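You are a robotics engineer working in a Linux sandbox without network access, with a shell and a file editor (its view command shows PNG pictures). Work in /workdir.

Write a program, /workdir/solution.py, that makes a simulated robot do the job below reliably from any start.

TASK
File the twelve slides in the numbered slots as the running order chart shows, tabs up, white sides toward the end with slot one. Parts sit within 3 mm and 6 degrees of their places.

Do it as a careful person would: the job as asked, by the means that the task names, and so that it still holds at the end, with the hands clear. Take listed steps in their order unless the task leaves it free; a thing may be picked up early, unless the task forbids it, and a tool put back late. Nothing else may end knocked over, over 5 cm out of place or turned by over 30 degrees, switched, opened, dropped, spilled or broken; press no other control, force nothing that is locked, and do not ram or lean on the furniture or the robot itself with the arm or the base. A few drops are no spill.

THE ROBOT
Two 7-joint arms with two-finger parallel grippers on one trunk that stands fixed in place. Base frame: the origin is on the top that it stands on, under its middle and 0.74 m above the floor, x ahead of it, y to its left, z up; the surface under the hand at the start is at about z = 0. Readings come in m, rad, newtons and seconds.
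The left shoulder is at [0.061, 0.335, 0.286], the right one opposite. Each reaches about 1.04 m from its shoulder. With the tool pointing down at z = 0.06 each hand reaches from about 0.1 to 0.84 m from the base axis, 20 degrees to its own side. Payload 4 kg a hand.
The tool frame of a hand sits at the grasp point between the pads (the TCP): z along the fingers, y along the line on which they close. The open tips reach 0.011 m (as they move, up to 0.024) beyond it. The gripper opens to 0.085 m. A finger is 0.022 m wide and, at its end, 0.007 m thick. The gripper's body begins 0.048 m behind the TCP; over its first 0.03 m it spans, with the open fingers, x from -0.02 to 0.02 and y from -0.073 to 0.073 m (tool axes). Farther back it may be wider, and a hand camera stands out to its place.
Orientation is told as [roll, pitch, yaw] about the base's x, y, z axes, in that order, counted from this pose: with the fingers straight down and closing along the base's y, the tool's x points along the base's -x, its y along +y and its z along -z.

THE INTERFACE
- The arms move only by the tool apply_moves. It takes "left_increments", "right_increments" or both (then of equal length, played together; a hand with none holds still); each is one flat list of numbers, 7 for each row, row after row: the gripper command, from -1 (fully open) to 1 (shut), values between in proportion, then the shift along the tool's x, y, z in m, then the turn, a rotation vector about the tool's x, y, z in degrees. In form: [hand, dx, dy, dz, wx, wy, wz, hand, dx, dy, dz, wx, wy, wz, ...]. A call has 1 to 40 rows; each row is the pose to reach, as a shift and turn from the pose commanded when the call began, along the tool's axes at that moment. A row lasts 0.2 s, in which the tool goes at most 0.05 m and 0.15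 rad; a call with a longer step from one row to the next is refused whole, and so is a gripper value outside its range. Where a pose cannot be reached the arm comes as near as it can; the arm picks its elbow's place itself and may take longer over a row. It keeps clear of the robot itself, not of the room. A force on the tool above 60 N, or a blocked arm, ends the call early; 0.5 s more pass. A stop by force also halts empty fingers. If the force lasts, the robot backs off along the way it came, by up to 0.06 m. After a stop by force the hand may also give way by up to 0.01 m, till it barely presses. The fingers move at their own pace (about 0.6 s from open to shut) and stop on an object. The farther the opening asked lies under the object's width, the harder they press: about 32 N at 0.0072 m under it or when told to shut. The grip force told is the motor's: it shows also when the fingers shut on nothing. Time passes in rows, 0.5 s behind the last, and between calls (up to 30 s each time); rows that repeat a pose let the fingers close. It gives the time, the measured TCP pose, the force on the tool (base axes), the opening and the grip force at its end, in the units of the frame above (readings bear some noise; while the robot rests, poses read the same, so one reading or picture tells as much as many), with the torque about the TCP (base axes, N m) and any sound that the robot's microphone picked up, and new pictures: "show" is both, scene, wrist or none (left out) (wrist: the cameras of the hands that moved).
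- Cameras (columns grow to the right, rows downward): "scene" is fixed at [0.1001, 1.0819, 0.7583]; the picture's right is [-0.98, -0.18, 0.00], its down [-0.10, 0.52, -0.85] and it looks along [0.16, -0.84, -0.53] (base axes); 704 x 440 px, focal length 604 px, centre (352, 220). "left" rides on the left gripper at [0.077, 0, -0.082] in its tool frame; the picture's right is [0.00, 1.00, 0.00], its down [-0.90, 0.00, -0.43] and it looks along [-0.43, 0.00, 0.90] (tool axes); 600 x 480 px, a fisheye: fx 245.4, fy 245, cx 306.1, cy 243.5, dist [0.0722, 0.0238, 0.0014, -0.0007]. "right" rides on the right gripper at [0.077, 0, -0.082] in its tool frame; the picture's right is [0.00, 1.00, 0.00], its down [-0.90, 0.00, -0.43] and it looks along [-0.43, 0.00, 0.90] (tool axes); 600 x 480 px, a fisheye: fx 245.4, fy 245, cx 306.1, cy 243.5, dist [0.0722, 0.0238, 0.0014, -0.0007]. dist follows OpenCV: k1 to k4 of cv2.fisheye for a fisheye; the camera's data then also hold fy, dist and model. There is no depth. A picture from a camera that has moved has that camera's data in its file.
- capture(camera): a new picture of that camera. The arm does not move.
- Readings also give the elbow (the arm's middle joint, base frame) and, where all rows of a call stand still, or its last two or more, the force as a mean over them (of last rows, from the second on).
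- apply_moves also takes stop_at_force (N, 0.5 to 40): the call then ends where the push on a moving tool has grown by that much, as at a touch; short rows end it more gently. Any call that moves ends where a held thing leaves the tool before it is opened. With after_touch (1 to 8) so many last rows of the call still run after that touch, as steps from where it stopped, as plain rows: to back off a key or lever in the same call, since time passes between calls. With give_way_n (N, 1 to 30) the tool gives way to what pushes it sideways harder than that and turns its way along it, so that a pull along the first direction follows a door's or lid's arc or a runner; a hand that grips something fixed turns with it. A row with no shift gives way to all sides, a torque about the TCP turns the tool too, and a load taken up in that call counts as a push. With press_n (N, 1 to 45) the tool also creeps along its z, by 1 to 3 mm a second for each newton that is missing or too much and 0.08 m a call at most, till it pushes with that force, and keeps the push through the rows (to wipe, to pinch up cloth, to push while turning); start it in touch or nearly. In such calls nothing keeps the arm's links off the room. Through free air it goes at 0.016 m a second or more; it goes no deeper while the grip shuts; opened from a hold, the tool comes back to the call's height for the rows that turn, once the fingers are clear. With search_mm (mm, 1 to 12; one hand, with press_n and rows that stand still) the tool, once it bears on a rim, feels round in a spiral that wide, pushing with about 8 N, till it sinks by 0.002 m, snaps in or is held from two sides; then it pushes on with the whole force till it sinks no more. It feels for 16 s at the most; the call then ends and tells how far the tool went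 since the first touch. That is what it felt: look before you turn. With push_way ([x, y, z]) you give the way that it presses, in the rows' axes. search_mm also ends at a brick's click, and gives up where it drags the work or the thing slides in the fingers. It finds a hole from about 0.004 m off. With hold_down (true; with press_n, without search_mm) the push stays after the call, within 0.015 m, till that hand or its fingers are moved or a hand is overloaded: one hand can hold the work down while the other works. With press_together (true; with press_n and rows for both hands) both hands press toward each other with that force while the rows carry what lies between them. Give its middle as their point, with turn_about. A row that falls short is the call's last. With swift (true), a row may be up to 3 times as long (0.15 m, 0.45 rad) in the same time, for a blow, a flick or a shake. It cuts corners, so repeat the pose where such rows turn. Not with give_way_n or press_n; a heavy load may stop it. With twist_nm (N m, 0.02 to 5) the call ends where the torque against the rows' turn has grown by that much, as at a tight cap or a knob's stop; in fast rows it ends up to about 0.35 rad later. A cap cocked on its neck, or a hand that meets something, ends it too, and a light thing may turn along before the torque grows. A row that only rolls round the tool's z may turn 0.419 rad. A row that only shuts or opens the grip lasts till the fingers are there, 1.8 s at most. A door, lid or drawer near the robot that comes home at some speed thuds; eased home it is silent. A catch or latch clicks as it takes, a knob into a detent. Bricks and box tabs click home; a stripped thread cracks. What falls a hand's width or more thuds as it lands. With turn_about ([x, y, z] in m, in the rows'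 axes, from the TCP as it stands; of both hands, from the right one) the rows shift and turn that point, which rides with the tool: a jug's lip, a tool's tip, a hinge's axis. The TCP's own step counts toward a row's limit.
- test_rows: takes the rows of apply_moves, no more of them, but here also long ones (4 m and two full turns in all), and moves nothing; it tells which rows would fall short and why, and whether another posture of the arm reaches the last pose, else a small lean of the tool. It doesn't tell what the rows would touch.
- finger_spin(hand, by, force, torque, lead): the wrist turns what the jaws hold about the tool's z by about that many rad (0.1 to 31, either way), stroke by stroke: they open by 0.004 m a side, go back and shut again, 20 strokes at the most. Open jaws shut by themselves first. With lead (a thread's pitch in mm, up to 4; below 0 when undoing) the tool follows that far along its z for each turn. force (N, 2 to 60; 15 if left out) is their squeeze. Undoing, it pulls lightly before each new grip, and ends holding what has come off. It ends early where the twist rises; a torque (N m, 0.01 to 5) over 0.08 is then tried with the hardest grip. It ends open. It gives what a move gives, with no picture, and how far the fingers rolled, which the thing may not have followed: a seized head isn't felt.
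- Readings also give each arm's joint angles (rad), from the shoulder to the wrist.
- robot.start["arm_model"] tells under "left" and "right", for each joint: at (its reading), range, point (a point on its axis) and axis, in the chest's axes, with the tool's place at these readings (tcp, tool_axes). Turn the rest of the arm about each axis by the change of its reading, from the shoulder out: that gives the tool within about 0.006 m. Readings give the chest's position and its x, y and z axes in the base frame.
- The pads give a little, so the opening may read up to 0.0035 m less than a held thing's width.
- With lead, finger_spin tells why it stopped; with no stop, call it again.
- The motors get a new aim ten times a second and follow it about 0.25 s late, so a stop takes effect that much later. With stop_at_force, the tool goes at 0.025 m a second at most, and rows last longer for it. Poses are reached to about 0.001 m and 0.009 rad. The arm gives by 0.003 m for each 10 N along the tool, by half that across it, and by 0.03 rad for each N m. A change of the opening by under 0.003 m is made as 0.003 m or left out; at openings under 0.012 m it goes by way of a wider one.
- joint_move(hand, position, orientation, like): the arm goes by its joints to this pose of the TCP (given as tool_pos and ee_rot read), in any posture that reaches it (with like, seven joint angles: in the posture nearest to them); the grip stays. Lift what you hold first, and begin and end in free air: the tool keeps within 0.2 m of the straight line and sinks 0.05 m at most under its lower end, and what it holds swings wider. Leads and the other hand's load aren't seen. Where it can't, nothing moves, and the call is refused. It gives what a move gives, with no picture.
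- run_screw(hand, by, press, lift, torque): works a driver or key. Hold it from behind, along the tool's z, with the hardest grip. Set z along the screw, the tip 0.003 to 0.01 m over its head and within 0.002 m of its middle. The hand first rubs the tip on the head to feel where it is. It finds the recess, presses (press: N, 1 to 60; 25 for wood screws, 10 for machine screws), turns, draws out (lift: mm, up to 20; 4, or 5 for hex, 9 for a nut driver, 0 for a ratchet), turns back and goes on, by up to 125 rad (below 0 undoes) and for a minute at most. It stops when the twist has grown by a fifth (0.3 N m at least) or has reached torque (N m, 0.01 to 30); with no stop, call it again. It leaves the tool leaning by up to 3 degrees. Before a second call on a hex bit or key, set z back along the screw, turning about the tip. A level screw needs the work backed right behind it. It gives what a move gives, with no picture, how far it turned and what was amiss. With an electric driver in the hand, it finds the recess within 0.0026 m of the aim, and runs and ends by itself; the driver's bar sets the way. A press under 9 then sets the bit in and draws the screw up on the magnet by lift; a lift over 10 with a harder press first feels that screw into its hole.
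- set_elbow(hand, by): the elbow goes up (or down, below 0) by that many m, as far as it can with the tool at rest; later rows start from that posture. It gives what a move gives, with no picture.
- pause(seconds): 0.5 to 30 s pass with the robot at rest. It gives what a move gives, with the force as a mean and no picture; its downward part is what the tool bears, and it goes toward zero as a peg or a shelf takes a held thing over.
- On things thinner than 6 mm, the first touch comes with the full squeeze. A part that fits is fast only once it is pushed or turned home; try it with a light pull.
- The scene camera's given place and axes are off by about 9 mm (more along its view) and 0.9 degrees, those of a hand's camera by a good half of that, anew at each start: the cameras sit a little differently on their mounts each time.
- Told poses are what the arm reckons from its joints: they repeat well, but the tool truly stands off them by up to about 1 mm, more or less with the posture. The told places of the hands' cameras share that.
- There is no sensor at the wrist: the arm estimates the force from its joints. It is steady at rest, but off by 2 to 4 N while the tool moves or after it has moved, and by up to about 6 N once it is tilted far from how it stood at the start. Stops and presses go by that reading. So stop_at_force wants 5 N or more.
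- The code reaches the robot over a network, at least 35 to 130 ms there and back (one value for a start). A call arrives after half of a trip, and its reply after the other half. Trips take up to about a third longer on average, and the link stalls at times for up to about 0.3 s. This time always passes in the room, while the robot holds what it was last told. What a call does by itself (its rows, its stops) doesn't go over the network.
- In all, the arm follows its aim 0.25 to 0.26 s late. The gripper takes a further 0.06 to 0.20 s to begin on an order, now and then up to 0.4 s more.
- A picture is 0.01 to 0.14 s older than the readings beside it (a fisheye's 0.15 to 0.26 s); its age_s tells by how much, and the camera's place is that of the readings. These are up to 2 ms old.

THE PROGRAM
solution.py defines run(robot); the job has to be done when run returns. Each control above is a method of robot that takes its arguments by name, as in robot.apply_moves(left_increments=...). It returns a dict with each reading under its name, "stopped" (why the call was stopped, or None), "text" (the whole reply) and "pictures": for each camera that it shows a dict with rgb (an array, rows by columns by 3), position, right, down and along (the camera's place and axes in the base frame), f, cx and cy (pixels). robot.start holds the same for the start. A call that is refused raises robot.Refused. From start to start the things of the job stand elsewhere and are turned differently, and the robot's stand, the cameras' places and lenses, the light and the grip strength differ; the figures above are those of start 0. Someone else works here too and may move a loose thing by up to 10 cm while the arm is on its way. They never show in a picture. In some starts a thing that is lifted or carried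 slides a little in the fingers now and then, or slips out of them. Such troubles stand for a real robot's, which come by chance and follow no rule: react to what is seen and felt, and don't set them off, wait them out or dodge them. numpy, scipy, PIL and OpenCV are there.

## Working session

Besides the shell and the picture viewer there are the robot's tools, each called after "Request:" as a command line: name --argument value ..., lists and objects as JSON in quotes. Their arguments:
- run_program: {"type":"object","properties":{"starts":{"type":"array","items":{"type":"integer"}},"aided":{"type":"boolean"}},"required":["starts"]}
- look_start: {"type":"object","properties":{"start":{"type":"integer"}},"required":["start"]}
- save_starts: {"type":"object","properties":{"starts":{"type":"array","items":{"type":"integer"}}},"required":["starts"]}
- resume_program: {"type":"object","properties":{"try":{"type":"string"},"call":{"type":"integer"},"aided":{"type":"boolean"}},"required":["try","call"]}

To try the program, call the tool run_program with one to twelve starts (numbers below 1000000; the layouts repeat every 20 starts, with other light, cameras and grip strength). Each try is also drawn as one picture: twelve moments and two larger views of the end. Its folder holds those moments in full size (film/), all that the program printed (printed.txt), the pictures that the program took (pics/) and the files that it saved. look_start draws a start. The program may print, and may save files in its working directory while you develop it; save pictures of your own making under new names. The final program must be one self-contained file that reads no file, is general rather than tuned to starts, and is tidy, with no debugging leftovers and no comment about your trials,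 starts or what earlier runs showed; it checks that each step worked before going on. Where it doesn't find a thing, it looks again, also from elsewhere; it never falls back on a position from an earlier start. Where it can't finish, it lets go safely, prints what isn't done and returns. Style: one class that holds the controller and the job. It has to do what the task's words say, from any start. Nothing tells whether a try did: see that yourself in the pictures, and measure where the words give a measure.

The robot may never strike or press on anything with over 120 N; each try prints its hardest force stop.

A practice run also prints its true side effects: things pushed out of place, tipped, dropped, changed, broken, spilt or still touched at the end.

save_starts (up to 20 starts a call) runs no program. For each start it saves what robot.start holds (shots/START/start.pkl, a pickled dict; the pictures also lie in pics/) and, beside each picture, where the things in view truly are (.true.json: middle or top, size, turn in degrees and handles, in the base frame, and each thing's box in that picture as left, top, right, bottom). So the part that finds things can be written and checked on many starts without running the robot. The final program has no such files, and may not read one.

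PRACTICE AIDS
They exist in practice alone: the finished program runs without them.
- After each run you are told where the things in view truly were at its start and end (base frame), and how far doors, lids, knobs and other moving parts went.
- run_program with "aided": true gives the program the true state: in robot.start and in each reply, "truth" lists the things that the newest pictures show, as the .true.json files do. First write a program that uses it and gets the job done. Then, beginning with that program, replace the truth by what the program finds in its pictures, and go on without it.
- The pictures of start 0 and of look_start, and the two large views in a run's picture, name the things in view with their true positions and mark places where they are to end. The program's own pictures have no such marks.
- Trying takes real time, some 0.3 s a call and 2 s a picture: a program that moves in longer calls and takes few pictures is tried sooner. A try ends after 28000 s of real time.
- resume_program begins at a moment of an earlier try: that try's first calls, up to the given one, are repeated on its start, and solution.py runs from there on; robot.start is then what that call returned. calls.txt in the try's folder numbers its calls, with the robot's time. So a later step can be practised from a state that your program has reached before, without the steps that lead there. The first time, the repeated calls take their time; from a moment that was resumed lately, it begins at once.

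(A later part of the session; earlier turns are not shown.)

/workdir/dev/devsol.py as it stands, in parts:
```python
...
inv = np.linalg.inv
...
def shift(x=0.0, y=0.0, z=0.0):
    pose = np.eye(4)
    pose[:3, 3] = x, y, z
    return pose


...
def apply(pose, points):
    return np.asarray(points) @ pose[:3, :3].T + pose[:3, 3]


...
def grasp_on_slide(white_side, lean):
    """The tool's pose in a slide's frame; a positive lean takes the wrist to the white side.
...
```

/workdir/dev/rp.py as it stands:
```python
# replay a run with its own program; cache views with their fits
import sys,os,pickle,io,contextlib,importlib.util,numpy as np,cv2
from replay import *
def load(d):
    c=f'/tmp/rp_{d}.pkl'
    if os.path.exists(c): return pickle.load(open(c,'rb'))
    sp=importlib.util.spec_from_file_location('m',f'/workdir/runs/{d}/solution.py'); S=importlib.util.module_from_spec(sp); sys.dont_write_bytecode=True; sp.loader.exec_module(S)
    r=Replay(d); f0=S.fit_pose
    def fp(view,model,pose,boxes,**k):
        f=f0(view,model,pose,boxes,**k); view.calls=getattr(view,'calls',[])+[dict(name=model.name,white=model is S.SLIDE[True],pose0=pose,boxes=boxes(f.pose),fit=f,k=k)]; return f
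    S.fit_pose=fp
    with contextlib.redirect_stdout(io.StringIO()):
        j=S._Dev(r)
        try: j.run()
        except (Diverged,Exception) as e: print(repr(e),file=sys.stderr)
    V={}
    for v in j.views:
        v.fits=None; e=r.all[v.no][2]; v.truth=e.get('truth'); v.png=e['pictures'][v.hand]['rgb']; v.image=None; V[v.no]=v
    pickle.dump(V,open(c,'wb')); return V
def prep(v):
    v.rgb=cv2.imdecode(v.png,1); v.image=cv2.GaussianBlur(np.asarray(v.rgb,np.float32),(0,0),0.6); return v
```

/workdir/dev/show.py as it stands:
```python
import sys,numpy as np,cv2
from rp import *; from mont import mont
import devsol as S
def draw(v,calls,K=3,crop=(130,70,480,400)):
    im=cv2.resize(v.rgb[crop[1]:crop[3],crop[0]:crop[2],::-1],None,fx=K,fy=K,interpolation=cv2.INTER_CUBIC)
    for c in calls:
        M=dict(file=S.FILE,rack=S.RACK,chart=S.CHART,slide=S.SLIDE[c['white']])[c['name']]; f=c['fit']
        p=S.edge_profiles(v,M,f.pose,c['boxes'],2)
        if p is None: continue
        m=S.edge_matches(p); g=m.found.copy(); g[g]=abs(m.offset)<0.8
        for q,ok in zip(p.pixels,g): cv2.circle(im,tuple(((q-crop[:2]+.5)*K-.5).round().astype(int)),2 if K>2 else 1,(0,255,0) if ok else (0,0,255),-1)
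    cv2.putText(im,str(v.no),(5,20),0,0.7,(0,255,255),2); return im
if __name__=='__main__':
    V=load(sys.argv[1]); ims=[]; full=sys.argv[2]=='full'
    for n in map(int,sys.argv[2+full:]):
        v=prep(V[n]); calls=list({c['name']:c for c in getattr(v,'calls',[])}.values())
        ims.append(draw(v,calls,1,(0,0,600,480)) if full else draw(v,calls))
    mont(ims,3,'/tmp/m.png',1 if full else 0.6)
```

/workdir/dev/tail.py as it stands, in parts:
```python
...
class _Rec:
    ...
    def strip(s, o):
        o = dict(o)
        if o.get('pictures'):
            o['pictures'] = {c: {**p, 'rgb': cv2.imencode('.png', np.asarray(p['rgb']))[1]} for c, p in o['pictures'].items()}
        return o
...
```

Request:
run_program --starts '[2,5,6,7,8,9,10,12]' --aided true

```text
start 2: the program ran to its end; ended at 148 s after 81 calls; force stops 0; side effects: none; picture: runs/011_start2/film.png
truly, at the start (base frame, m): slide file middle [0.163, 0.189, 0.019], turned 22.0 degrees; lightning slide middle [0.35, -0.111, 0.031], turned -121.0 degrees; rainbow slide middle [0.354, 0.299, 0.031], turned -102.0 degrees; sunset slide middle [0.405, -0.144, 0.055], turned -121.0 degrees; moon slide middle [0.433, 0.366, 0.055], turned -102.0 degrees; lighthouse slide middle [0.388, 0.46, 0.031], turned -102.0 degrees; mountain slide middle [0.447, -0.074, 0.055], turned -121.0 degrees; oak slide middle [0.416, 0.286, 0.055], turned -102.0 degrees; sailboat slide middle [0.363, -0.215, 0.055], turned -121.0 degrees; dunes slide middle [0.371, 0.379, 0.031], turned -102.0 degrees; barn slide middle [0.393, -0.041, 0.031], turned -121.0 degrees; bridge slide middle [0.451, 0.446, 0.055], turned -102.0 degrees; sunflower slide middle [0.308, -0.181, 0.031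], turned -121.0 degrees; viewing rack middle [0.378, -0.128, 0.02], turned -121.0 degrees; viewing rack middle [0.402, 0.373, 0.02], turned -102.0 degrees; running order chart middle [0.6, 0.084, 0.133], turned -90.0 degrees
truly, at the end (base frame, m): slide file middle [0.163, 0.189, 0.019], turned 22.0 degrees; lightning slide middle [0.35, -0.111, 0.031], turned -121.0 degrees; rainbow slide middle [0.354, 0.299, 0.031], turned -102.0 degrees; sunset slide middle [0.405, -0.144, 0.055], turned -121.0 degrees; moon slide middle [0.433, 0.366, 0.055], turned -102.0 degrees; lighthouse slide middle [0.388, 0.46, 0.031], turned -102.0 degrees; mountain slide middle [0.447, -0.074, 0.055], turned -121.0 degrees; oak slide middle [0.416, 0.286, 0.055], turned -102.0 degrees; sailboat slide middle [0.363, -0.215, 0.055], turned -121.0 degrees; dunes slide middle [0.371, 0.379, 0.031], turned -102.0 degrees; barn slide middle [0.393, -0.041, 0.031], turned -121.0 degrees; bridge slide middle [0.451, 0.446, 0.055], turned -102.0 degrees; sunflower slide middle [0.308, -0.181, 0.031], turned -121.0 degrees; viewing rack middle [0.402, 0.373, 0.02], turned -102.0 degrees

start 5: the program ran to its end; ended at 578 s after 373 calls; force stops 0; side effects: none; picture: runs/011_start5/film.png
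truly, at the start (base frame, m): slide file middle [0.337, 0.117, 0.019], turned 119.0 degrees; lightning slide middle [0.187, -0.296, 0.031], turned -65.0 degrees; rainbow slide middle [0.207, 0.298, 0.031], turned -101.0 degrees; sunset slide middle [0.245, -0.269, 0.055], turned -65.0 degrees; moon slide middle [0.285, 0.366, 0.055], turned -101.0 degrees; lighthouse slide middle [0.239, 0.459, 0.031], turned -101.0 degrees; mountain slide middle [0.211, -0.194, 0.055], turned -65.0 degrees; oak slide middle [0.269, 0.286, 0.055], turned -101.0 degrees; sailboat slide middle [0.28, -0.343, 0.055], turned -65.0 degrees; dunes slide middle [0.223, 0.378, 0.031], turned -101.0 degrees; barn slide middle [0.153, -0.221, 0.031], turned -65.0 degrees; bridge slide middle [0.301, 0.446, 0.055], turned -101.0 degrees; sunflower slide middle [0.222, -0.37, 0.031], turned -65.0 degrees; running order chart middle [0.584, 0.066, 0.133], turned -78.0 degrees; pen pot middle [0.64, -0.45, 0.049], turned -90.0 degrees; viewing rack middle [0.216, -0.282, 0.02], turned -65.0 degrees
truly, at the end (base frame, m): slide file middle [0.337, 0.117, 0.019], turned 119.0 degrees; lightning slide middle [0.359, 0.053, 0.031], turned 28.0 degrees; rainbow slide middle [0.356, 0.061, 0.031], turned 28.0 degrees; sunset slide middle [0.351, 0.069, 0.031], turned 29.0 degrees; moon slide middle [0.347, 0.077, 0.031], turned 29.0 degrees; lighthouse slide middle [0.343, 0.084, 0.031], turned 29.0 degrees; mountain slide middle [0.338, 0.092, 0.031], turned 28.0 degrees; oak slide middle [0.334, 0.1, 0.031], turned 29.0 degrees; sailboat slide middle [0.33, 0.108, 0.031], turned 29.0 degrees; dunes slide middle [0.326, 0.116, 0.031], turned 29.0 degrees; barn slide middle [0.321, 0.124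, 0.031], turned 29.0 degrees; bridge slide middle [0.317, 0.132, 0.031], turned 29.0 degrees; sunflower slide middle [0.312, 0.14, 0.031], turned 28.0 degrees; viewing rack middle [0.254, 0.372, 0.02], turned -101.0 degrees

start 6: the program ran to its end; ended at 721 s after 525 calls; force stops 0; side effects: none; picture: runs/011_start6/film.png
truly, at the start (base frame, m): slide file middle [0.145, 0.055, 0.019], turned 104.0 degrees; lightning slide middle [0.295, -0.223, 0.031], turned -86.0 degrees; rainbow slide middle [0.364, 0.172, 0.031], turned -96.0 degrees; sunset slide middle [0.358, -0.218, 0.055], turned -86.0 degrees; moon slide middle [0.436, 0.247, 0.055], turned -96.0 degrees; lighthouse slide middle [0.381, 0.335, 0.031], turned -96.0 degrees; mountain slide middle [0.352, -0.137, 0.055], turned -86.0 degrees; oak slide middle [0.428, 0.165, 0.055], turned -96.0 degrees; sailboat slide middle [0.364, -0.3, 0.055], turned -86.0 degrees; dunes slide middle [0.373, 0.253, 0.031], turned -96.0 degrees; barn slide middle [0.289, -0.141, 0.031], turned -86.0 degrees; bridge slide middle [0.445, 0.328, 0.055], turned -96.0 degrees; sunflower slide middle [0.301, -0.305, 0.031], turned -86.0 degrees; viewing rack middle [0.405, 0.25, 0.02], turned -96.0 degrees; viewing rack middle [0.326, -0.221, 0.02], turned -86.0 degrees; running order chart middle [0.598, -0.053, 0.133], turned -87.0 degrees
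truly, at the end (base frame, m): slide file middle [0.145, 0.055, 0.019], turned 105.0 degrees; lightning slide middle [0.151, -0.013, 0.031], turned 14.0 degrees; rainbow slide middle [0.149, -0.005, 0.031], turned 14.0 degrees; sunset slide middle [0.147, 0.004, 0.031], turned 15.0 degrees; moon slide middle [0.145, 0.013, 0.031], turned 15.0 degrees; lighthouse slide middle [0.106, 0.157, 0.002], turned 14.0 degrees; mountain slide middle [0.14, 0.03, 0.031], turned 14.0 degrees; oak slide middle [0.138, 0.039, 0.031], turned 15.0 degrees; sailboat slide middle [0.136, 0.047, 0.031], turned 15.0 degrees; dunes slide middle [0.133, 0.056, 0.031], turned 14.0 degrees; barn slide middle [0.131, 0.065, 0.031], turned 15.0 degrees; bridge slide middle [0.129, 0.074, 0.031], turned 15.0 degrees; sunflower slide middle [0.382, 0.17, 0.031], turned -96.0 degrees

start 7: the program ran to its end; ended at 561 s after 401 calls; force stops 0; side effects: none; picture: runs/011_start7/film.png
truly, at the start (base frame, m): slide file middle [0.291, 0.055, 0.019], turned 25.0 degrees; lightning slide middle [0.224, -0.225, 0.031], turned -65.0 degrees; rainbow slide middle [0.242, 0.233, 0.031], turned -79.0 degrees; sunset slide middle [0.282, -0.199, 0.055], turned -65.0 degrees; moon slide middle [0.29, 0.325, 0.055], turned -79.0 degrees; lighthouse slide middle [0.212, 0.394, 0.031], turned -79.0 degrees; mountain slide middle [0.248, -0.124, 0.055], turned -65.0 degrees; oak slide middle [0.305, 0.244, 0.055], turned -79.0 degrees; sailboat slide middle [0.316, -0.273, 0.055], turned -65.0 degrees; dunes slide middle [0.227, 0.313, 0.031], turned -79.0 degrees; barn slide middle [0.19, -0.151, 0.031], turned -65.0 degrees; bridge slide middle [0.275, 0.405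, 0.055], turned -79.0 degrees; sunflower slide middle [0.258, -0.3, 0.031], turned -65.0 degrees; running order chart middle [0.558, 0.002, 0.133], turned -71.0 degrees; viewing rack middle [0.258, 0.319, 0.02], turned -79.0 degrees; viewing rack middle [0.253, -0.212, 0.02], turned -65.0 degrees
truly, at the end (base frame, m): slide file middle [0.291, 0.055, 0.019], turned 25.0 degrees; lightning slide middle [0.225, 0.037, 0.031], turned -65.0 degrees; rainbow slide middle [0.233, 0.041, 0.031], turned -65.0 degrees; sunset slide middle [0.241, 0.044, 0.031], turned -65.0 degrees; moon slide middle [0.25, 0.048, 0.031], turned -66.0 degrees; lighthouse slide middle [0.258, 0.052, 0.031], turned -65.0 degrees; mountain slide middle [0.266, 0.056, 0.031], turned -65.0 degrees; oak slide middle [0.274, 0.06, 0.031], turned -65.0 degrees; sailboat slide middle [0.282, 0.063, 0.031], turned -66.0 degrees; dunes slide middle [0.291, 0.068, 0.031], turned -65.0 degrees; barn slide middle [0.298, 0.071, 0.031], turned -66.0 degrees; bridge slide middle [0.306, 0.074, 0.031], turned -65.0 degrees; sunflower slide middle [0.315, 0.078, 0.031], turned -65.0 degrees; viewing rack middle [0.258, 0.319, 0.02], turned -79.0 degrees

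start 8: the program ran to its end; ended at 546 s after 395 calls; force stops 0; side effects: sf bridge is still touched; picture: runs/011_start8/film.png
truly, at the start (base frame, m): slide file middle [0.064, 0.151, 0.019], turned 81.0 degrees; lightning slide middle [0.13, -0.119, 0.031], turned -82.0 degrees; rainbow slide middle [0.277, 0.157, 0.031], turned -110.0 degrees; sunset slide middle [0.194, -0.11, 0.055], turned -82.0 degrees; moon slide middle [0.365, 0.213, 0.055], turned -110.0 degrees; lighthouse slide middle [0.332, 0.311, 0.031], turned -110.0 degrees; mountain slide middle [0.182, -0.029, 0.055], turned -82.0 degrees; oak slide middle [0.337, 0.135, 0.055], turned -110.0 degrees; sailboat slide middle [0.205, -0.191, 0.055], turned -82.0 degrees; dunes slide middle [0.304, 0.234, 0.031], turned -110.0 degrees; barn slide middle [0.118, -0.038, 0.031], turned -82.0 degrees; bridge slide middle [0.392, 0.29, 0.055], turned -110.0 degrees; sunflower slide middle [0.142, -0.2, 0.031], turned -82.0 degrees; running order chart middle [0.564, 0.074, 0.133], turned -94.0 degrees; magnifying glass middle [0.57, 0.49, 0.009], turned -70.0 degrees; viewing rack middle [0.335, 0.223, 0.02], turned -110.0 degrees
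truly, at the end (base frame, m): slide file middle [0.066, 0.151, 0.019], turned 79.0 degrees; lightning slide middle [0.043, 0.087, 0.031], turned -11.0 degrees; rainbow slide middle [0.044, 0.095, 0.031], turned -11.0 degrees; sunset slide middle [0.047, 0.104, 0.031], turned -11.0 degrees; moon slide middle [0.048, 0.113, 0.031], turned -11.0 degrees; lighthouse slide middle [0.049, 0.122, 0.031], turned -10.0 degrees; mountain slide middle [0.051, 0.131, 0.031], turned -11.0 degrees; oak slide middle [0.053, 0.14, 0.031], turned -10.0 degrees; sailboat slide middle [0.136, 0.084, 0.002], turned 155.0 degrees; dunes slide middle [0.056, 0.158, 0.031], turned -10.0 degrees; barn slide middle [0.058, 0.166, 0.031], turned -11.0 degrees; bridge slide middle [0.226, -0.676, 0.218], turned -155.0 degrees; sunflower slide middle [0.142, -0.2, 0.031], turned -82.0 degrees

start 9: the program ran to its end; ended at 488 s after 341 calls; force stops 0; side effects: none; picture: runs/011_start9/film.png
truly, at the start (base frame, m): slide file middle [0.224, -0.23, 0.019], turned 137.0 degrees; lightning slide middle [0.395, -0.152, 0.031], turned -94.0 degrees; rainbow slide middle [0.291, 0.228, 0.031], turned -66.0 degrees; sunset slide middle [0.459, -0.156, 0.055], turned -94.0 degrees; moon slide middle [0.317, 0.329, 0.055], turned -66.0 degrees; lighthouse slide middle [0.225, 0.378, 0.031], turned -66.0 degrees; mountain slide middle [0.464, -0.074, 0.055], turned -94.0 degrees; oak slide middle [0.35, 0.254, 0.055], turned -66.0 degrees; sailboat slide middle [0.454, -0.238, 0.055], turned -94.0 degrees; dunes slide middle [0.258, 0.303, 0.031], turned -66.0 degrees; barn slide middle [0.4, -0.07, 0.031], turned -94.0 degrees; bridge slide middle [0.283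, 0.404, 0.055], turned -66.0 degrees; sunflower slide middle [0.39, -0.234, 0.031], turned -94.0 degrees; running order chart middle [0.653, 0.012, 0.133], turned -81.0 degrees; viewing rack middle [0.427, -0.154, 0.02], turned -94.0 degrees; viewing rack middle [0.287, 0.316, 0.02], turned -66.0 degrees
truly, at the end (base frame, m): slide file middle [0.224, -0.23, 0.019], turned 137.0 degrees; lightning slide middle [0.265, -0.284, 0.031], turned 47.0 degrees; rainbow slide middle [0.258, -0.278, 0.031], turned 47.0 degrees; sunset slide middle [0.252, -0.272, 0.031], turned 47.0 degrees; moon slide middle [0.246, -0.266, 0.031], turned 47.0 degrees; lighthouse slide middle [0.239, -0.259, 0.031], turned 47.0 degrees; mountain slide middle [0.233, -0.253, 0.031], turned 47.0 degrees; oak slide middle [0.226, -0.248, 0.031], turned 47.0 degrees; sailboat slide middle [0.22, -0.241, 0.031], turned 47.0 degrees; dunes slide middle [0.213, -0.234, 0.031], turned 47.0 degrees; barn slide middle [0.206, -0.228, 0.031], turned 47.0 degrees; bridge slide middle [0.2, -0.222, 0.031], turned 47.0 degrees; sunflower slide middle [0.194, -0.216, 0.031], turned 47.0 degrees; viewing rack middle [0.287, 0.316, 0.02], turned -66.0 degrees

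start 10: the program ran to its end; ended at 500 s after 351 calls; force stops 0; side effects: none; picture: runs/011_start10/film.png
truly, at the start (base frame, m): slide file middle [0.212, 0.001, 0.019], turned 19.0 degrees; lightning slide middle [0.282, -0.327, 0.031], turned -55.0 degrees; rainbow slide middle [0.24, 0.216, 0.031], turned -112.0 degrees; sunset slide middle [0.335, -0.29, 0.055], turned -55.0 degrees; moon slide middle [0.33, 0.267, 0.055], turned -112.0 degrees; lighthouse slide middle [0.302, 0.368, 0.031], turned -112.0 degrees; mountain slide middle [0.289, -0.223, 0.055], turned -55.0 degrees; oak slide middle [0.299, 0.192, 0.055], turned -112.0 degrees; sailboat slide middle [0.382, -0.358, 0.055], turned -55.0 degrees; dunes slide middle [0.271, 0.292, 0.031], turned -112.0 degrees; barn slide middle [0.236, -0.259, 0.031], turned -55.0 degrees; bridge slide middle [0.361, 0.343, 0.055], turned -112.0 degrees; sunflower slide middle [0.329, -0.394, 0.031], turned -55.0 degrees; running order chart middle [0.631, -0.117, 0.133], turned -80.0 degrees; viewing rack middle [0.309, -0.308, 0.02], turned -55.0 degrees; viewing rack middle [0.3, 0.28, 0.02], turned -112.0 degrees
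truly, at the end (base frame, m): slide file middle [0.212, 0.001, 0.019], turned 19.0 degrees; lightning slide middle [0.144, -0.01, 0.031], turned -72.0 degrees; rainbow slide middle [0.153, -0.008, 0.031], turned -71.0 degrees; sunset slide middle [0.161, -0.005, 0.031], turned -71.0 degrees; moon slide middle [0.17, -0.002, 0.031], turned -71.0 degrees; lighthouse slide middle [0.179, 0.001, 0.031], turned -71.0 degrees; mountain slide middle [0.187, 0.004, 0.031], turned -71.0 degrees; oak slide middle [0.195, 0.007, 0.031], turned -71.0 degrees; sailboat slide middle [0.204, 0.01, 0.031], turned -71.0 degrees; dunes slide middle [0.212, 0.012, 0.031], turned -71.0 degrees; barn slide middle [0.221, 0.016, 0.031], turned -71.0 degrees; bridge slide middle [0.229, 0.019, 0.031], turned -71.0 degrees; sunflower slide middle [0.238, 0.022, 0.031], turned -71.0 degrees

start 12: the program ran to its end; ended at 510 s after 352 calls; force stops 0; side effects: none; picture: runs/011_start12/film.png
truly, at the start (base frame, m): slide file middle [0.416, -0.011, 0.019], turned 34.0 degrees; lightning slide middle [0.351, -0.26, 0.031], turned -116.0 degrees; rainbow slide middle [0.285, 0.249, 0.031], turned -53.0 degrees; sunset slide middle [0.409, -0.288, 0.055], turned -116.0 degrees; moon slide middle [0.287, 0.353, 0.055], turned -53.0 degrees; lighthouse slide middle [0.187, 0.38, 0.031], turned -53.0 degrees; mountain slide middle [0.445, -0.215, 0.055], turned -116.0 degrees; oak slide middle [0.336, 0.287, 0.055], turned -53.0 degrees; sailboat slide middle [0.372, -0.362, 0.055], turned -116.0 degrees; dunes slide middle [0.236, 0.315, 0.031], turned -53.0 degrees; barn slide middle [0.388, -0.186, 0.031], turned -116.0 degrees; bridge slide middle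 [0.238, 0.418, 0.055], turned -53.0 degrees; sunflower slide middle [0.315, -0.333, 0.031], turned -116.0 degrees; viewing rack middle [0.38, -0.274, 0.02], turned -116.0 degrees; running order chart middle [0.671, 0.034, 0.133], turned -91.0 degrees; pen pot middle [0.69, -0.5, 0.049], turned -90.0 degrees
truly, at the end (base frame, m): slide file middle [0.416, -0.011, 0.019], turned 34.0 degrees; lightning slide middle [0.354, -0.04, 0.031], turned -56.0 degrees; rainbow slide middle [0.362, -0.035, 0.031], turned -56.0 degrees; sunset slide middle [0.369, -0.03, 0.031], turned -56.0 degrees; moon slide middle [0.376, -0.024, 0.031], turned -56.0 degrees; lighthouse slide middle [0.384, -0.02, 0.031], turned -56.0 degrees; mountain slide middle [0.392, -0.015, 0.031], turned -56.0 degrees; oak slide middle [0.399, -0.01, 0.031], turned -56.0 degrees; sailboat slide middle [0.407, -0.005, 0.031], turned -56.0 degrees; dunes slide middle [0.414, 0.001, 0.031], turned -56.0 degrees; barn slide middle [0.422, 0.006, 0.031], turned -56.0 degrees; bridge slide middle [0.429, 0.011, 0.031], turned -56.0 degrees; sunflower slide middle [0.436, 0.015, 0.031], turned -56.0 degrees; viewing rack middle [0.262, 0.334, 0.02], turned -53.0 degrees
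```

```bash
cd /workdir/runs; cat > ../dev/ev.sh <<'E'
#!/bin/bash
# events of runs: ev.sh PREFIX
cd /workdir/runs
for d in $1*; do echo "== $d"; python3 - $d <<'P'
import sys,re
cur=''
for l in open(sys.argv[1]+'/printed.txt'):
    l=l.rstrip()
    if l.startswith('SLIDE'): cur=l; shown=False; continue
    m=re.match(r'\s+hold #(\d+) ok (\d) sh (\S+) best (\S+) d \[(.*?)\] \[(.*?)\]',l)
    if m:
        d=list(map(float,m[5].split())); a=list(map(float,m[6].split()))
        if m[2]=='1' and max(map(abs,d))<2 and max(map(abs,a))<3 and float(m[4])>.8: continue
    elif l.strip().startswith(('fit #','CAL','insert file')) or not l.strip() or (l.strip().startswith('ORDER') and 'OK flipped []' in l): continue
    if cur: print(' ',cur); cur=''
    print('   ',l.strip()[:150])
P
done
E
chmod +x ../dev/ev.sh; ../dev/ev.sh 011
```

```text
== 011_start10
    test: right hand would fall short: row 30, 31, 32, 33, 34, 35, 36, 37, 38 (row 30: joint 1 at its end (1 is at the shoulder); short by 0.019 m and 0.0
    joint_move right
  SLIDE 4 call 131 right dark lean 0 t 206
    [148] stop: stopped in row 11 (right hand): the force on the tool changed by as much as was asked; the commanded pose now
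  SLIDE 12 call 328 right dark lean 0 t 462
    hold #339 ok 1 sh 0.75 best 0.75 d [ 0.  -0.4  0.3] [ 0.2  0.  -0.2]
    cpu 27.1 calls 352
== 011_start12
  SLIDE 4 call 123 right dark lean 10 t 196
    hold #131 ok 1 sh 0.79 best 0.80 d [ 0.1 -0.3  0.6] [ 0.1  0.4 -0. ]
  SLIDE 7 call 196 left dark lean 0 t 295
    [213] stop: stopped in row 4 (left hand): the force on the tool changed by as much as was asked; the commanded pose now li
  SLIDE 12 call 329 left dark lean 10 t 468
    cpu 33.6 calls 353
== 011_start2
    joint_move left
    The rack is not where it was; looking for it.
    The rack is not where it was; looking for it.
    The rack is not where it was; looking for it.
    joint_move right
    Traceback (most recent call last):
    File "solution.py", line 1174, in run
    j = _Dev(r); j.run()
    ~~~~~^^
    File "solution.py", line 1107, in run
    self.survey()
    ~~~~~~~~~~~^^
    File "solution.py", line 1160, in survey
    _VERB = False; super().survey(); _VERB = True
    ~~~~~~~~~~~~~~^^
    File "solution.py", line 938, in survey
    self.study_slides(hand, rack, self.study_rack(hand, rack))
    ~~~~~~~~~~~~~~~^^^^^^^^^^^^
    File "solution.py", line 865, in study_rack
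    raise RuntimeError(f"the {hand} camera could not be calibrated")
    RuntimeError: the right camera could not be calibrated
    cpu 13.1 calls 82
== 011_start5
    joint_move right
  SLIDE 4 call 127 left dark lean -10 t 211
    hold #135 ok 1 sh 0.79 best 0.80 d [-0.3  0.4 -0.2] [ 0.   0.6 -0.2]
  SLIDE 9 call 250 left dark lean -28 t 388
    insert rack 1 call 260
  SLIDE 12 call 350 right dark lean -19 t 535
    cpu 28.3 calls 374
== 011_start6
  SLIDE 2 call 72 right dark lean 0 t 120
    hold #83 ok 1 sh 0.99 best 0.99 d [-0.1  0.9 -4.7] [-0.1 -1.3  0.1]
  SLIDE 5 call 144 right dark lean 28 t 217
    hold #152 ok 1 sh 0.74 best 0.89 d [-10.4  -0.    1.9] [ 0.  17.6  0. ]
    hold #158 ok 1 sh 0.93 best 0.93 d [ 0.6 -0.  -2.7] [0.  0.1 0.3]
    The file is not where it was; looking for it.
  SLIDE 5 call 234 right dark lean 0 t 335
    FAIL 5 slide 5 would not go into its slot call 242
  SLIDE 10 call 339 right dark lean 0 t 466
    hold #350 ok 1 sh 0.85 best 0.93 d [-0.4  0.8 -5.9] [-0.   0.1 -0. ]
  SLIDE 11 call 364 left dark lean 0 t 503
    insert rack 1 call 374
    [381] stop: stopped in row 4 (left hand): the force on the tool changed by as much as was asked; the commanded pose now li
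    insert rack 1 call 385
  SLIDE 12 call 424 right dark lean -10 t 580
    hold #435 ok 1 sh 0.62 best 0.69 d [0.7 0.6 0.9] [-0.6 -0.5 -0.2]
    hold #438 ok 1 sh 0.69 best 0.74 d [-11.4  -1.1  -6.1] [-0.6 13.3  0.9]
    [441] stop: stopped in row 7 (right hand): the force on the tool changed by as much as was asked; the commanded pose now l
    hold #446 ok 1 sh 0.70 best 0.70 d [ 0.2 -0.6 -1.4] [-0.7 -4.5  1. ]
    hold #449 ok 1 sh 0.71 best 0.72 d [-0.6  0.1 -0.3] [-0.2 -0.1  0.2]
    [452] stop: stopped in row 8 (right hand): the force on the tool changed by as much as was asked; the commanded pose now l
    hold #457 ok 1 sh 0.62 best 0.71 d [-0.2 -0.3 -6.1] [  0.4 -23.   -0.4]
    hold #460 ok 1 sh 0.71 best 0.75 d [-0.5  0.6 -0.5] [ 0.4 -0.5 -0.6]
    [463] stop: stopped in row 7 (right hand): the force on the tool changed by as much as was asked; the commanded pose now l
    insert rack 1 call 467
    hold #468 ok 1 sh 0.74 best 0.74 d [-0.5 -1.1 -0.5] [ 0.4 -0.6 -0.6]
    hold #471 ok 1 sh 0.72 best 0.72 d [-2.1 -0.1 -0.8] [ 0.3 -1.4 -0.4]
  SLIDE 12 call 517 right dark lean 0 t 702
    FAIL 12 slide 12 would not go into its slot call 525
    cpu 43.4 calls 526
== 011_start7
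  SLIDE 2 call 78 right dark lean 0 t 129
    joint_move right
  SLIDE 3 call 104 left white lean 0 t 172
    [121] stop: stopped in row 4 (left hand): the force on the tool changed by as much as was asked; the commanded pose now li
    [132] stop: stopped in row 4 (left hand): the force on the tool changed by as much as was asked; the commanded pose now li
  SLIDE 4 call 150 left dark lean -10 t 223
    [167] stop: stopped in row 4 (left hand): the force on the tool changed by as much as was asked; the commanded pose now li
    hold #175 ok 1 sh 0.80 best 0.80 d [-0.1  0.1 -0.1] [-0.  -0.3 -0. ]
  SLIDE 6 call 209 left white lean 0 t 299
    [226] stop: stopped in row 3 (left hand): the force on the tool changed by as much as was asked; the commanded pose now li
  SLIDE 10 call 319 left white lean 0 t 449
    hold #327 ok 1 sh 0.76 best 0.80 d [-0.1  0.  -0.7] [-0.1 -0.3  0.1]
  SLIDE 11 call 343 left dark lean -10 t 482
    [360] stop: stopped in row 4 (left hand): the force on the tool changed by as much as was asked; the commanded pose now li
  SLIDE 12 call 378 left white lean 0 t 523
    cpu 30.9 calls 402
== 011_start8
    joint_move left
    test: right hand would fall short: row 16, 17, 18, 19, 20, 21, 22, 23, 24, 25, 26, 27, 28, 29, 30, 31, 32, 33, 34, 35, 36, 37, 38, 39, 40 (row 16: the
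  SLIDE 1 call 53 right dark lean -19 t 105
    hold #64 ok 1 sh 0.72 best 0.77 d [ 1.2 -0.2  0.9] [-0.2  0.3  0.6]
    hold #67 ok 1 sh 0.74 best 0.78 d [-0.3 -0.3 -0.4] [-0.3 -0.   0.1]
  SLIDE 4 call 125 right dark lean 0 t 198
    hold #136 ok 1 sh 0.78 best 0.78 d [ 1.4 -0.5 -0.5] [-0.1  0.1  0.1]
  SLIDE 8 call 222 left white lean 28 t 328
    [232] stop: stopped in row 9 (left hand): the held thing left the tool; the commanded pose is now the measured one
    SOUND ['heard: thud']
    FAIL 8 lost call 233
  SLIDE 9 call 238 right dark lean 10 t 357
    hold #250 ok 1 sh 0.94 best 0.94 d [ 0.7 -1.1 -6.5] [-0.2 -0.5  0.1]
  SLIDE 11 call 287 right dark lean 19 t 422
    hold #298 ok 1 sh 0.77 best 0.98 d [-6.8 -0.1 -1.9] [ 0.  20.3  0.2]
    [304] stop: stopped in row 6 (right hand): the force on the tool changed by as much as was asked; the commanded pose now l
    [315] stop: stopped in row 6 (right hand): the force on the tool changed by as much as was asked; the commanded pose now l
    [326] stop: stopped in row 8 (right hand): the force on the tool changed by as much as was asked; the commanded pose now l
    [337] stop: stopped in row 6 (right hand): the force on the tool changed by as much as was asked; the commanded pose now l
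    [348] stop: stopped in row 8 (right hand): the force on the tool changed by as much as was asked; the commanded pose now l
    [359] stop: stopped in row 6 (right hand): the force on the tool changed by as much as was asked; the commanded pose now l
    [370] stop: stopped in row 6 (right hand): the force on the tool changed by as much as was asked; the commanded pose now l
    [381] stop: stopped in row 8 (right hand): the force on the tool changed by as much as was asked; the commanded pose now l
    [392] stop: stopped in row 9 (right hand): the force on the tool changed by as much as was asked; the commanded pose now l
    FAIL 11 slide 11 would not go into its slot call 395
    Traceback (most recent call last):
    File "solution.py", line 1174, in run
    j = _Dev(r); j.run()
    ~~~~~^^
    File "solution.py", line 1109, in run
    self.file_slide(slide)
    ~~~~~~~~~~~~~~~^^^^^^^
    File "solution.py", line 1182, in _skip
    try: _fs(s, slide)
    ~~~^^^^^^^^^^
    File "solution.py", line 1103, in file_slide
    raise RuntimeError(f"slide {slide.number + 1} would not go into its slot")
    RuntimeError: slide 11 would not go into its slot
    cpu 29.4 calls 396
== 011_start9
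  SLIDE 12 call 318 left white lean 0 t 450
    cpu 21.0 calls 342
```

```bash
cd /workdir/dev; sed -n '/SLIDE 5 call 144/,/SLIDE 6/p' ../runs/011_start6/printed.txt | grep -v "^ *$" | cut -c1-140 | head -70; python3 show.py 011_start6 146 152 155 158 162 166 2>&1 | tail -3
```

```text
SLIDE 5 call 144 right dark lean 28 t 217
   fit #145 rack pin 1.00 sh 1.00 n 116 d [-0.3  0.1  0.6] [-0.1  0.1 -0. ]
   hold #152 ok 1 sh 0.74 best 0.89 d [-10.4  -0.    1.9] [ 0.  17.6  0. ]
  insert file 16 call 154
   hold #155 ok 1 sh 0.82 best 0.86 d [-0.8  0.  -0.3] [ 0.   0.  -0.2]
   fit #155 file pin 0.68 sh 0.78 n 29 d [6.1 0.2 0. ] [ 0. -0.  0.]
   hold #158 ok 1 sh 0.93 best 0.93 d [ 0.6 -0.  -2.7] [0.  0.1 0.3]
   fit #158 file pin 0.61 sh 0.76 n 28 d [ 5.1 -0.  -0. ] [ 0.  -0.  -0.2]
   fit #166 file pin 0.42 sh 0.65 n 28 d [-8.7 -0.4 -0. ] [ 0.  -0.   0.4]
   fit #166 file pin 0.47 sh 0.52 n 39 d [-9.   0.9  1.4] [-0.  -0.2 -2. ]
The file is not where it was; looking for it.
   fit #169 file pin 1.00 sh 1.00 n 174 d [3.7 1.9 0.4] [-0.7 -0.3  0.4]
   fit #169 file pin 0.12 sh 0.42 n 67 d [-1.2  1.8  1.4] [0.1 0.2 0.5]
   fit #169 file pin 0.33 sh 0.53 n 55 d [-3.6 -1.   1.5] [-0.  -0.   0.3]
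   fit #169 file pin 0.44 sh 0.59 n 98 d [-4.2 -3.3  1. ] [0.2 0.  0.4]
   fit #169 file pin 0.10 sh 0.10 n 28 d [-1.  -1.8 -8.1] [ 0.1  0.  -3.4]
   fit #166 slide pin 0.05 sh 0.38 n 29 d [ 0.4 -0.2 -0.3] [-0.   1.3 -0.5]
SLIDE 5 call 171 right dark lean 10 t 255
   fit #172 file pin 1.00 sh 1.00 n 68 d [0.6 0.  0.6] [-0.   0.   0.1]
SLIDE 5 call 180 right dark lean 0 t 267
   fit #181 file pin 1.00 sh 1.00 n 87 d [ 0.1  0.3 -0. ] [-0.   0.  -0.1]
SLIDE 5 call 189 right dark lean 10 t 278
   fit #190 file pin 1.00 sh 1.00 n 66 d [-0.1 -0.4  0.1] [-0.   0.   0.1]
SLIDE 5 call 198 right dark lean 0 t 290
   fit #199 file pin 1.00 sh 1.00 n 87 d [0.3 0.2 0. ] [-0.   0.1 -0.1]
SLIDE 5 call 207 right dark lean 0 t 301
   fit #208 file pin 1.00 sh 1.00 n 82 d [-0.3 -0.1  0.3] [-0.   0.1  0. ]
SLIDE 5 call 216 right dark lean 0 t 313
   fit #217 file pin 1.00 sh 1.00 n 87 d [-0.1  0.2 -0.4] [ 0.  -0.1 -0. ]
SLIDE 5 call 225 right dark lean 0 t 324
   fit #226 file pin 1.00 sh 1.00 n 85 d [ 0.5 -0.3 -0.2] [-0.  0.  0.]
SLIDE 5 call 234 right dark lean 0 t 335
   fit #235 file pin 1.00 sh 1.00 n 87 d [-0.2  0.5 -0.5] [ 0. -0. -0.]
FAIL 5 slide 5 would not go into its slot call 242
SLIDE 6 call 243 right dark lean 10 t 347
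    v=prep(V[n]); calls=list({c['name']:c for c in getattr(v,'calls',[])}.values())
           ~^^^
KeyError: 146
```

```bash
cd /workdir/dev; python3 show.py 011_start6 full 145 152 155 158 162 166 2>&1 | tail -3
```

```text
(no output)
```

View /tmp/m.png

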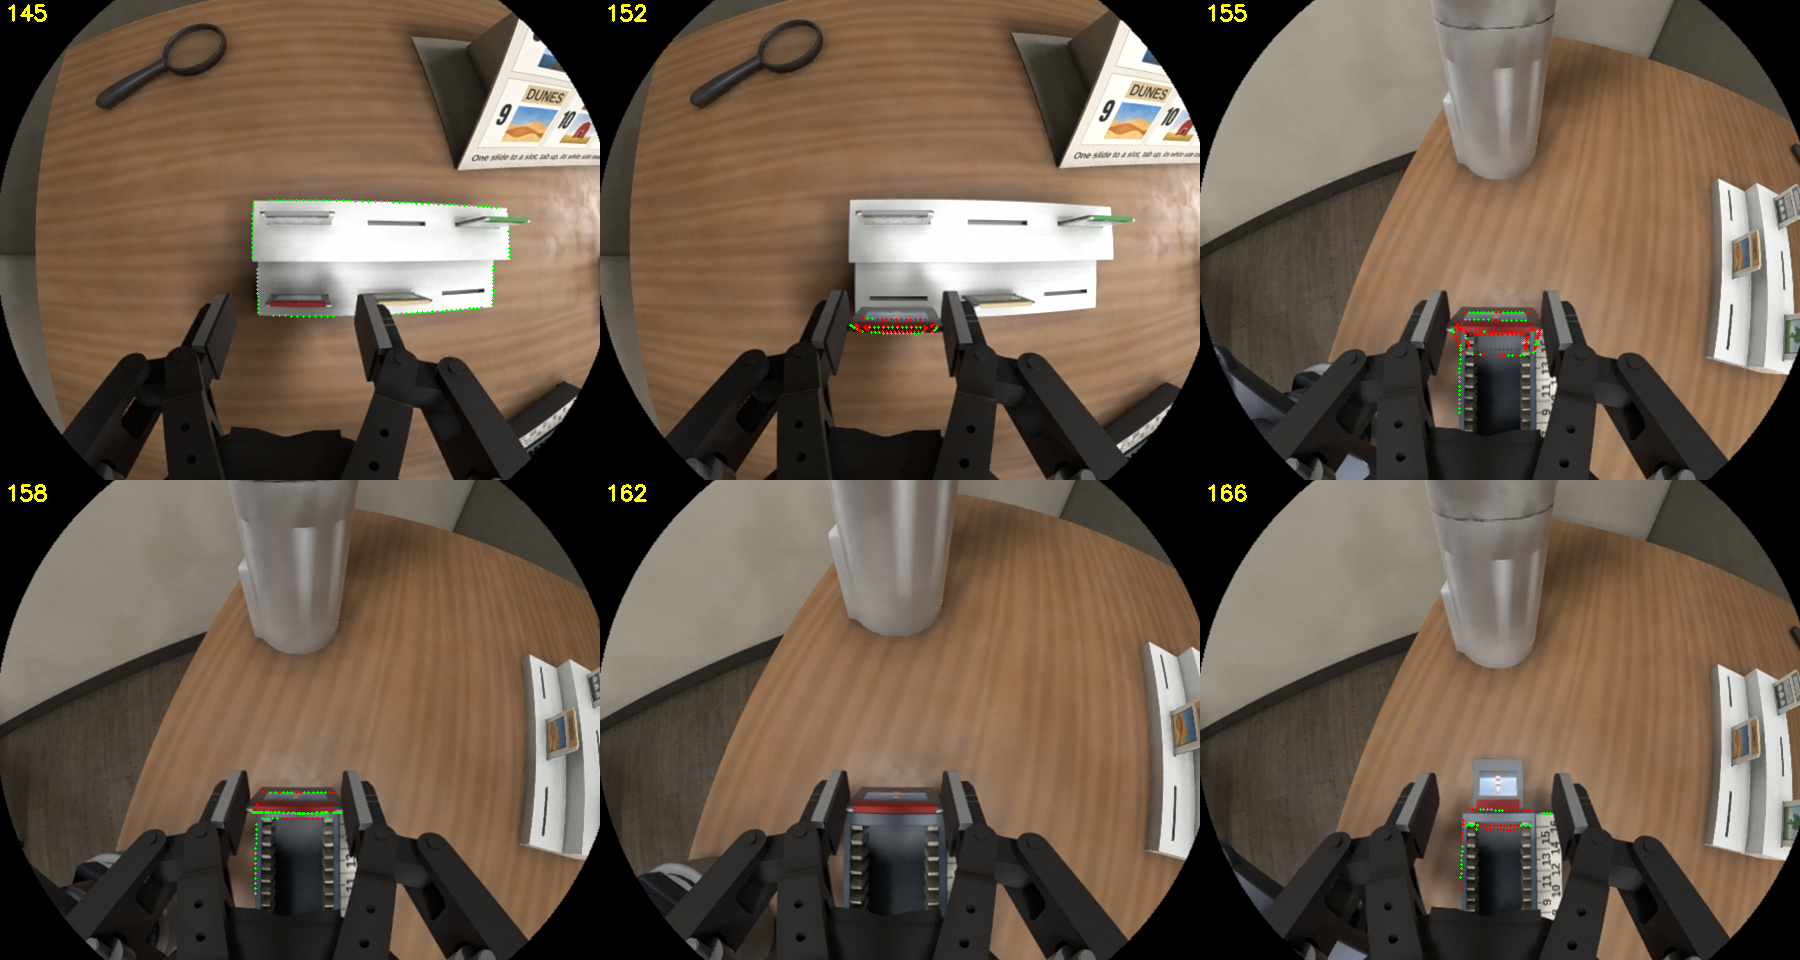

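```bash
cd /workdir/dev; cat replay.py; cat > hv.py <<'E'
# true in-hand offset of the slide's middle at every picture, vs nominal
import sys,pickle,re,numpy as np
import devsol as S
from scipy.spatial.transform import Rotation
ORDER='lightning rainbow sunset moon lighthouse mountain oak sailboat dunes barn bridge sunflower'.split()
def tool(e,h):
    p=S.shift(*e[h+'_tool_pos']); p[:3,:3]=Rotation.from_euler('xyz',e[h+'_ee_rot']).as_matrix(); return p@S.POINT_DOWN
for d in sys.argv[1:]:
    L=pickle.load(open(f'/workdir/runs/{d}/log.pkl','rb')); print('==',d); first=None
    for l in open(f'/workdir/runs/{d}/printed.txt'):
        if l.startswith('SLIDE'): w=l.split(); k=int(w[1])-1; hand=w[4]; cur=l.strip(); first=None; last=np.zeros(3); G=S.grasp_on_slide(w[5]=='white',np.radians(float(w[7])))
        m=re.match(r'\s+hold #(\d+)',l)
        if m:
            e=L[int(m[1])][2]; t=[t for t in e.get('truth',[]) if t['name']==ORDER[k]+' slide']
            if not t: continue
            p=np.array(t[0].get('middle')); q=S.apply(G@S.inv(tool(e,hand)),p)*1000
            dd=list(map(float,re.findall(r'd \[(.*?)\]',l)[0].split()))
            if abs(q-last).max()>2.2 or max(map(abs,dd))>2.5: print(cur[:40],'| true',q.round(1),'|',l.strip()[5:])
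            last=q
E
python3 hv.py 011_start5 011_start6 011_start7 011_start8 011_start9 011_start10 011_start12 010_start4 010_start5 010_start0 010_start1
```

```text
import pickle,cv2,numpy as np
class Refused(Exception): pass
class Diverged(BaseException): pass
def dec(o):
    if o is None: return None
    o=dict(o)
    if o.get('pictures'): o['pictures']={c:{**p,'rgb':cv2.imdecode(p['rgb'],1)} for c,p in o['pictures'].items()}
    return o
class Replay:
    Refused=Refused; replay=True
    def __init__(s,d):
        s.all=pickle.load(open(f'/workdir/runs/{d}/log.pkl','rb')); s.start=dec(s.all[0][2]); s.log=[s.all[0]]
    def __getattr__(s,n):
        def f(**k):
            i=len(s.log)
            if i>=len(s.all): raise Diverged('end')
            if s.all[i][0]!=n: raise Diverged(f'{i}: {n} vs {s.all[i][0]}')
            s.log.append(s.all[i])
            if s.all[i][2] is None: raise Refused()
            return dec(s.all[i][2])
        return f
== 011_start5Traceback (most recent call last):
  File "/workdir/dev/hv.py", line 16, in <module>
    p=np.array(t[0].get('middle')); q=S.apply(G@S.inv(tool(e,hand)),p)*1000
                                                      ~~~~^^^^^^^^
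  File "/workdir/dev/hv.py", line 7, in tool
    p=S.shift(*e[h+'_tool_pos']); p[:3,:3]=Rotation.from_euler('xyz',e[h+'_ee_rot']).as_matrix(); return p@S.POINT_DOWN
               ~^^^^^^^^^^^^^^^
KeyError: 'left_tool_pos'
```

```bash
cd /workdir/dev; python3 - <<'E'
s=open('hv.py').read()
s=s.replace("S.inv(tool(e,hand))","S.inv(tool(next(x[2] for x in L[int(m[1])::-1] if x[2] and hand+'_tool_pos' in x[2]),hand))")
open('hv.py','w').write(s)
E
python3 hv.py 011_start5 011_start6 011_start7 011_start8 011_start9 011_start10 011_start12 010_start4 010_start5 010_start0 010_start1
```

```text
== 011_start5Traceback (most recent call last):
  File "/workdir/dev/hv.py", line 16, in <module>
    p=np.array(t[0].get('middle')); q=S.apply(G@S.inv(tool(next(x[2] for x in L[int(m[1])::-1] if x[2] and hand+'_tool_pos' in x[2]),hand)),p)*1000
                                      ~~~~~~~^^^^^^^^^^^^^^^^^^^^^^^^^^^^^^^^^^^^^^^^^^^^^^^^^^^^^^^^^^^^^^^^^^^^^^^^^^^^^^^^^^^^^^^^^^^^^^^^^
  File "/workdir/dev/devsol.py", line 51, in apply
    return np.asarray(points) @ pose[:3, :3].T + pose[:3, 3]
           ~~~~~~~~~~~~~~~~~~~^~~~~~~~~~~~~~~~
ValueError: matmul: Input operand 0 does not have enough dimensions (has 0, gufunc core with signature (n?,k),(k,m?)->(n?,m?) requires 1)
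```

```bash
cd /workdir/dev; python3 - <<'E'
import pickle
L=pickle.load(open('/workdir/runs/011_start6/log.pkl','rb'))
print(L[152][2]['truth'][:2], L[152][2].keys())
print([t for t in L[166][2]['truth'] if 'lighth' in t['name']])
E
```

```text
[{'name': 'slide file', 'centre': [0.145, 0.055, 0.019], 'size': [0.16, 0.082, 0.038], 'yaw': 104.0, 'tilt': 0, 'foot_top_z': [0.0, 0.038]}, {'name': 'lightning slide', 'centre': [0.151, -0.013, 0.031], 'size': [0.05, 0.003, 0.05], 'yaw': 14.0, 'tilt': 0, 'foot_top_z': [0.006, 0.056]}] dict_keys(['stopped', 'text', 'taken', 'truth', 'pictures'])
[{'name': 'lighthouse slide', 'centre': [0.106, 0.157, 0.002], 'size': [0.05, 0.003, 0.05], 'yaw': 14.0, 'tilt': 90, 'foot_top_z': [0.0, 0.003]}]
```

```bash
cd /workdir/dev; sed -i "s/t\[0\].get('middle')/t[0]['centre']/; s/q.round(1),'|'/q.round(1),'tilt',t[0]['tilt'],'|'/" hv.py
python3 hv.py 011_start5 011_start6 011_start7 011_start8 011_start9 011_start10 011_start12 010_start4 010_start5 010_start0 010_start1 | cut -c1-190
```

```text
== 011_start5
== 011_start6
SLIDE 2 call 72 right dark lean 0 t 120 | true [ 0.3  0.1 -4.9] tilt 0 | #83 ok 1 sh 0.99 best 0.99 d [-0.1  0.9 -4.7] [-0.1 -1.3  0.1]
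SLIDE 5 call 144 right dark lean 28 t 21 | true [ 0.2 -0.2 -0.6] tilt 0 | #152 ok 1 sh 0.74 best 0.89 d [-10.4  -0.    1.9] [ 0.  17.6  0. ]
SLIDE 5 call 144 right dark lean 28 t 21 | true [0.3 0.8 0.3] tilt 18 | #158 ok 1 sh 0.93 best 0.93 d [ 0.6 -0.  -2.7] [0.  0.1 0.3]
SLIDE 10 call 339 right dark lean 0 t 46 | true [-0.4  0.4 -7.2] tilt 0 | #350 ok 1 sh 0.85 best 0.93 d [-0.4  0.8 -5.9] [-0.   0.1 -0. ]
SLIDE 12 call 424 right dark lean -10 t  | true [ 0.7  0.8 -0.6] tilt 1 | #438 ok 1 sh 0.69 best 0.74 d [-11.4  -1.1  -6.1] [-0.6 13.3  0.9]
SLIDE 12 call 424 right dark lean -10 t  | true [1.7 0.5 0.4] tilt 14 | #457 ok 1 sh 0.62 best 0.71 d [-0.2 -0.3 -6.1] [  0.4 -23.   -0.4]
== 011_start7
== 011_start8
SLIDE 9 call 238 right dark lean 10 t 35 | true [ 0.7  1.1 -6.1] tilt 1 | #250 ok 1 sh 0.94 best 0.94 d [ 0.7 -1.1 -6.5] [-0.2 -0.5  0.1]
SLIDE 11 call 287 right dark lean 19 t 4 | true [ 0.   0.6 -6.8] tilt 0 | #298 ok 1 sh 0.77 best 0.98 d [-6.8 -0.1 -1.9] [ 0.  20.3  0.2]
== 011_start9
== 011_start10
SLIDE 1 call 55 left dark lean 0 t 97 | true [-0.7 -0.3 -2.5] tilt 0 | #64 ok 1 sh 0.83 best 0.85 d [-0.1 -0.5 -0.4] [0.  0.3 0.1]
== 011_start12
== 010_start4
SLIDE 1 call 51 left dark lean 0 t 95 | true [ 1.2  0.3 -4.9] tilt 0 | #62 ok 1 sh 0.82 best 0.85 d [ 0.5  0.2 -4.1] [ 0.2  0.2 -0.6]
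SLIDE 3 call 111 right dark lean 0 t 183 | true [ 0.9  0.2 -3.7] tilt 0 | #122 ok 1 sh 0.91 best 0.91 d [ 0.7 -0.5 -3.4] [ 0.1 -1.  -0.2]
SLIDE 4 call 135 right white lean 0 t 21 | true [ 0.9 -0.9 -3.8] tilt 1 | #146 ok 1 sh 0.98 best 0.98 d [ 0.1 -0.1 -3.2] [0.1 0.2 0. ]
SLIDE 11 call 303 right white lean 0 t 4 | true [-0.6 -0.2 -6. ] tilt 0 | #314 ok 1 sh 0.97 best 0.97 d [ 0.4  0.1 -5.2] [ 0.5 -0.2 -0.3]
== 010_start5
SLIDE 1 call 51 left white lean -19 t 93 | true [-0.1  0.1 -5.5] tilt 0 | #114 ok 1 sh 0.99 best 0.99 d [-0.6 -0.2 -5.9] [0.1 0.4 0.3]
== 010_start0
SLIDE 6 call 175 left white lean 0 t 282 | true [-0.4 -0.5 -2.9] tilt 0 | #183 ok 1 sh 1.00 best 1.00 d [-0.5  0.7 -3.3] [-0.2 -0.3  0.3]
SLIDE 7 call 199 left dark lean 0 t 312 | true [-0.   0.  -3.6] tilt 1 | #210 ok 1 sh 0.96 best 0.96 d [ 0.2  0.2 -3.1] [-0.3  0.1 -0.4]
SLIDE 8 call 223 left white lean 0 t 342 | true [ 0.3  0.6 -5.5] tilt 0 | #234 ok 1 sh 0.94 best 0.94 d [ 0.1 -0.  -4.6] [-0.1  0.   0.5]
SLIDE 9 call 248 right white lean 0 t 37 | true [ 0.7  0.2 -6.2] tilt 1 | #260 ok 1 sh 0.96 best 0.96 d [-1.1 -0.6 -5.5] [0.7 0.4 0.2]
== 010_start1
```

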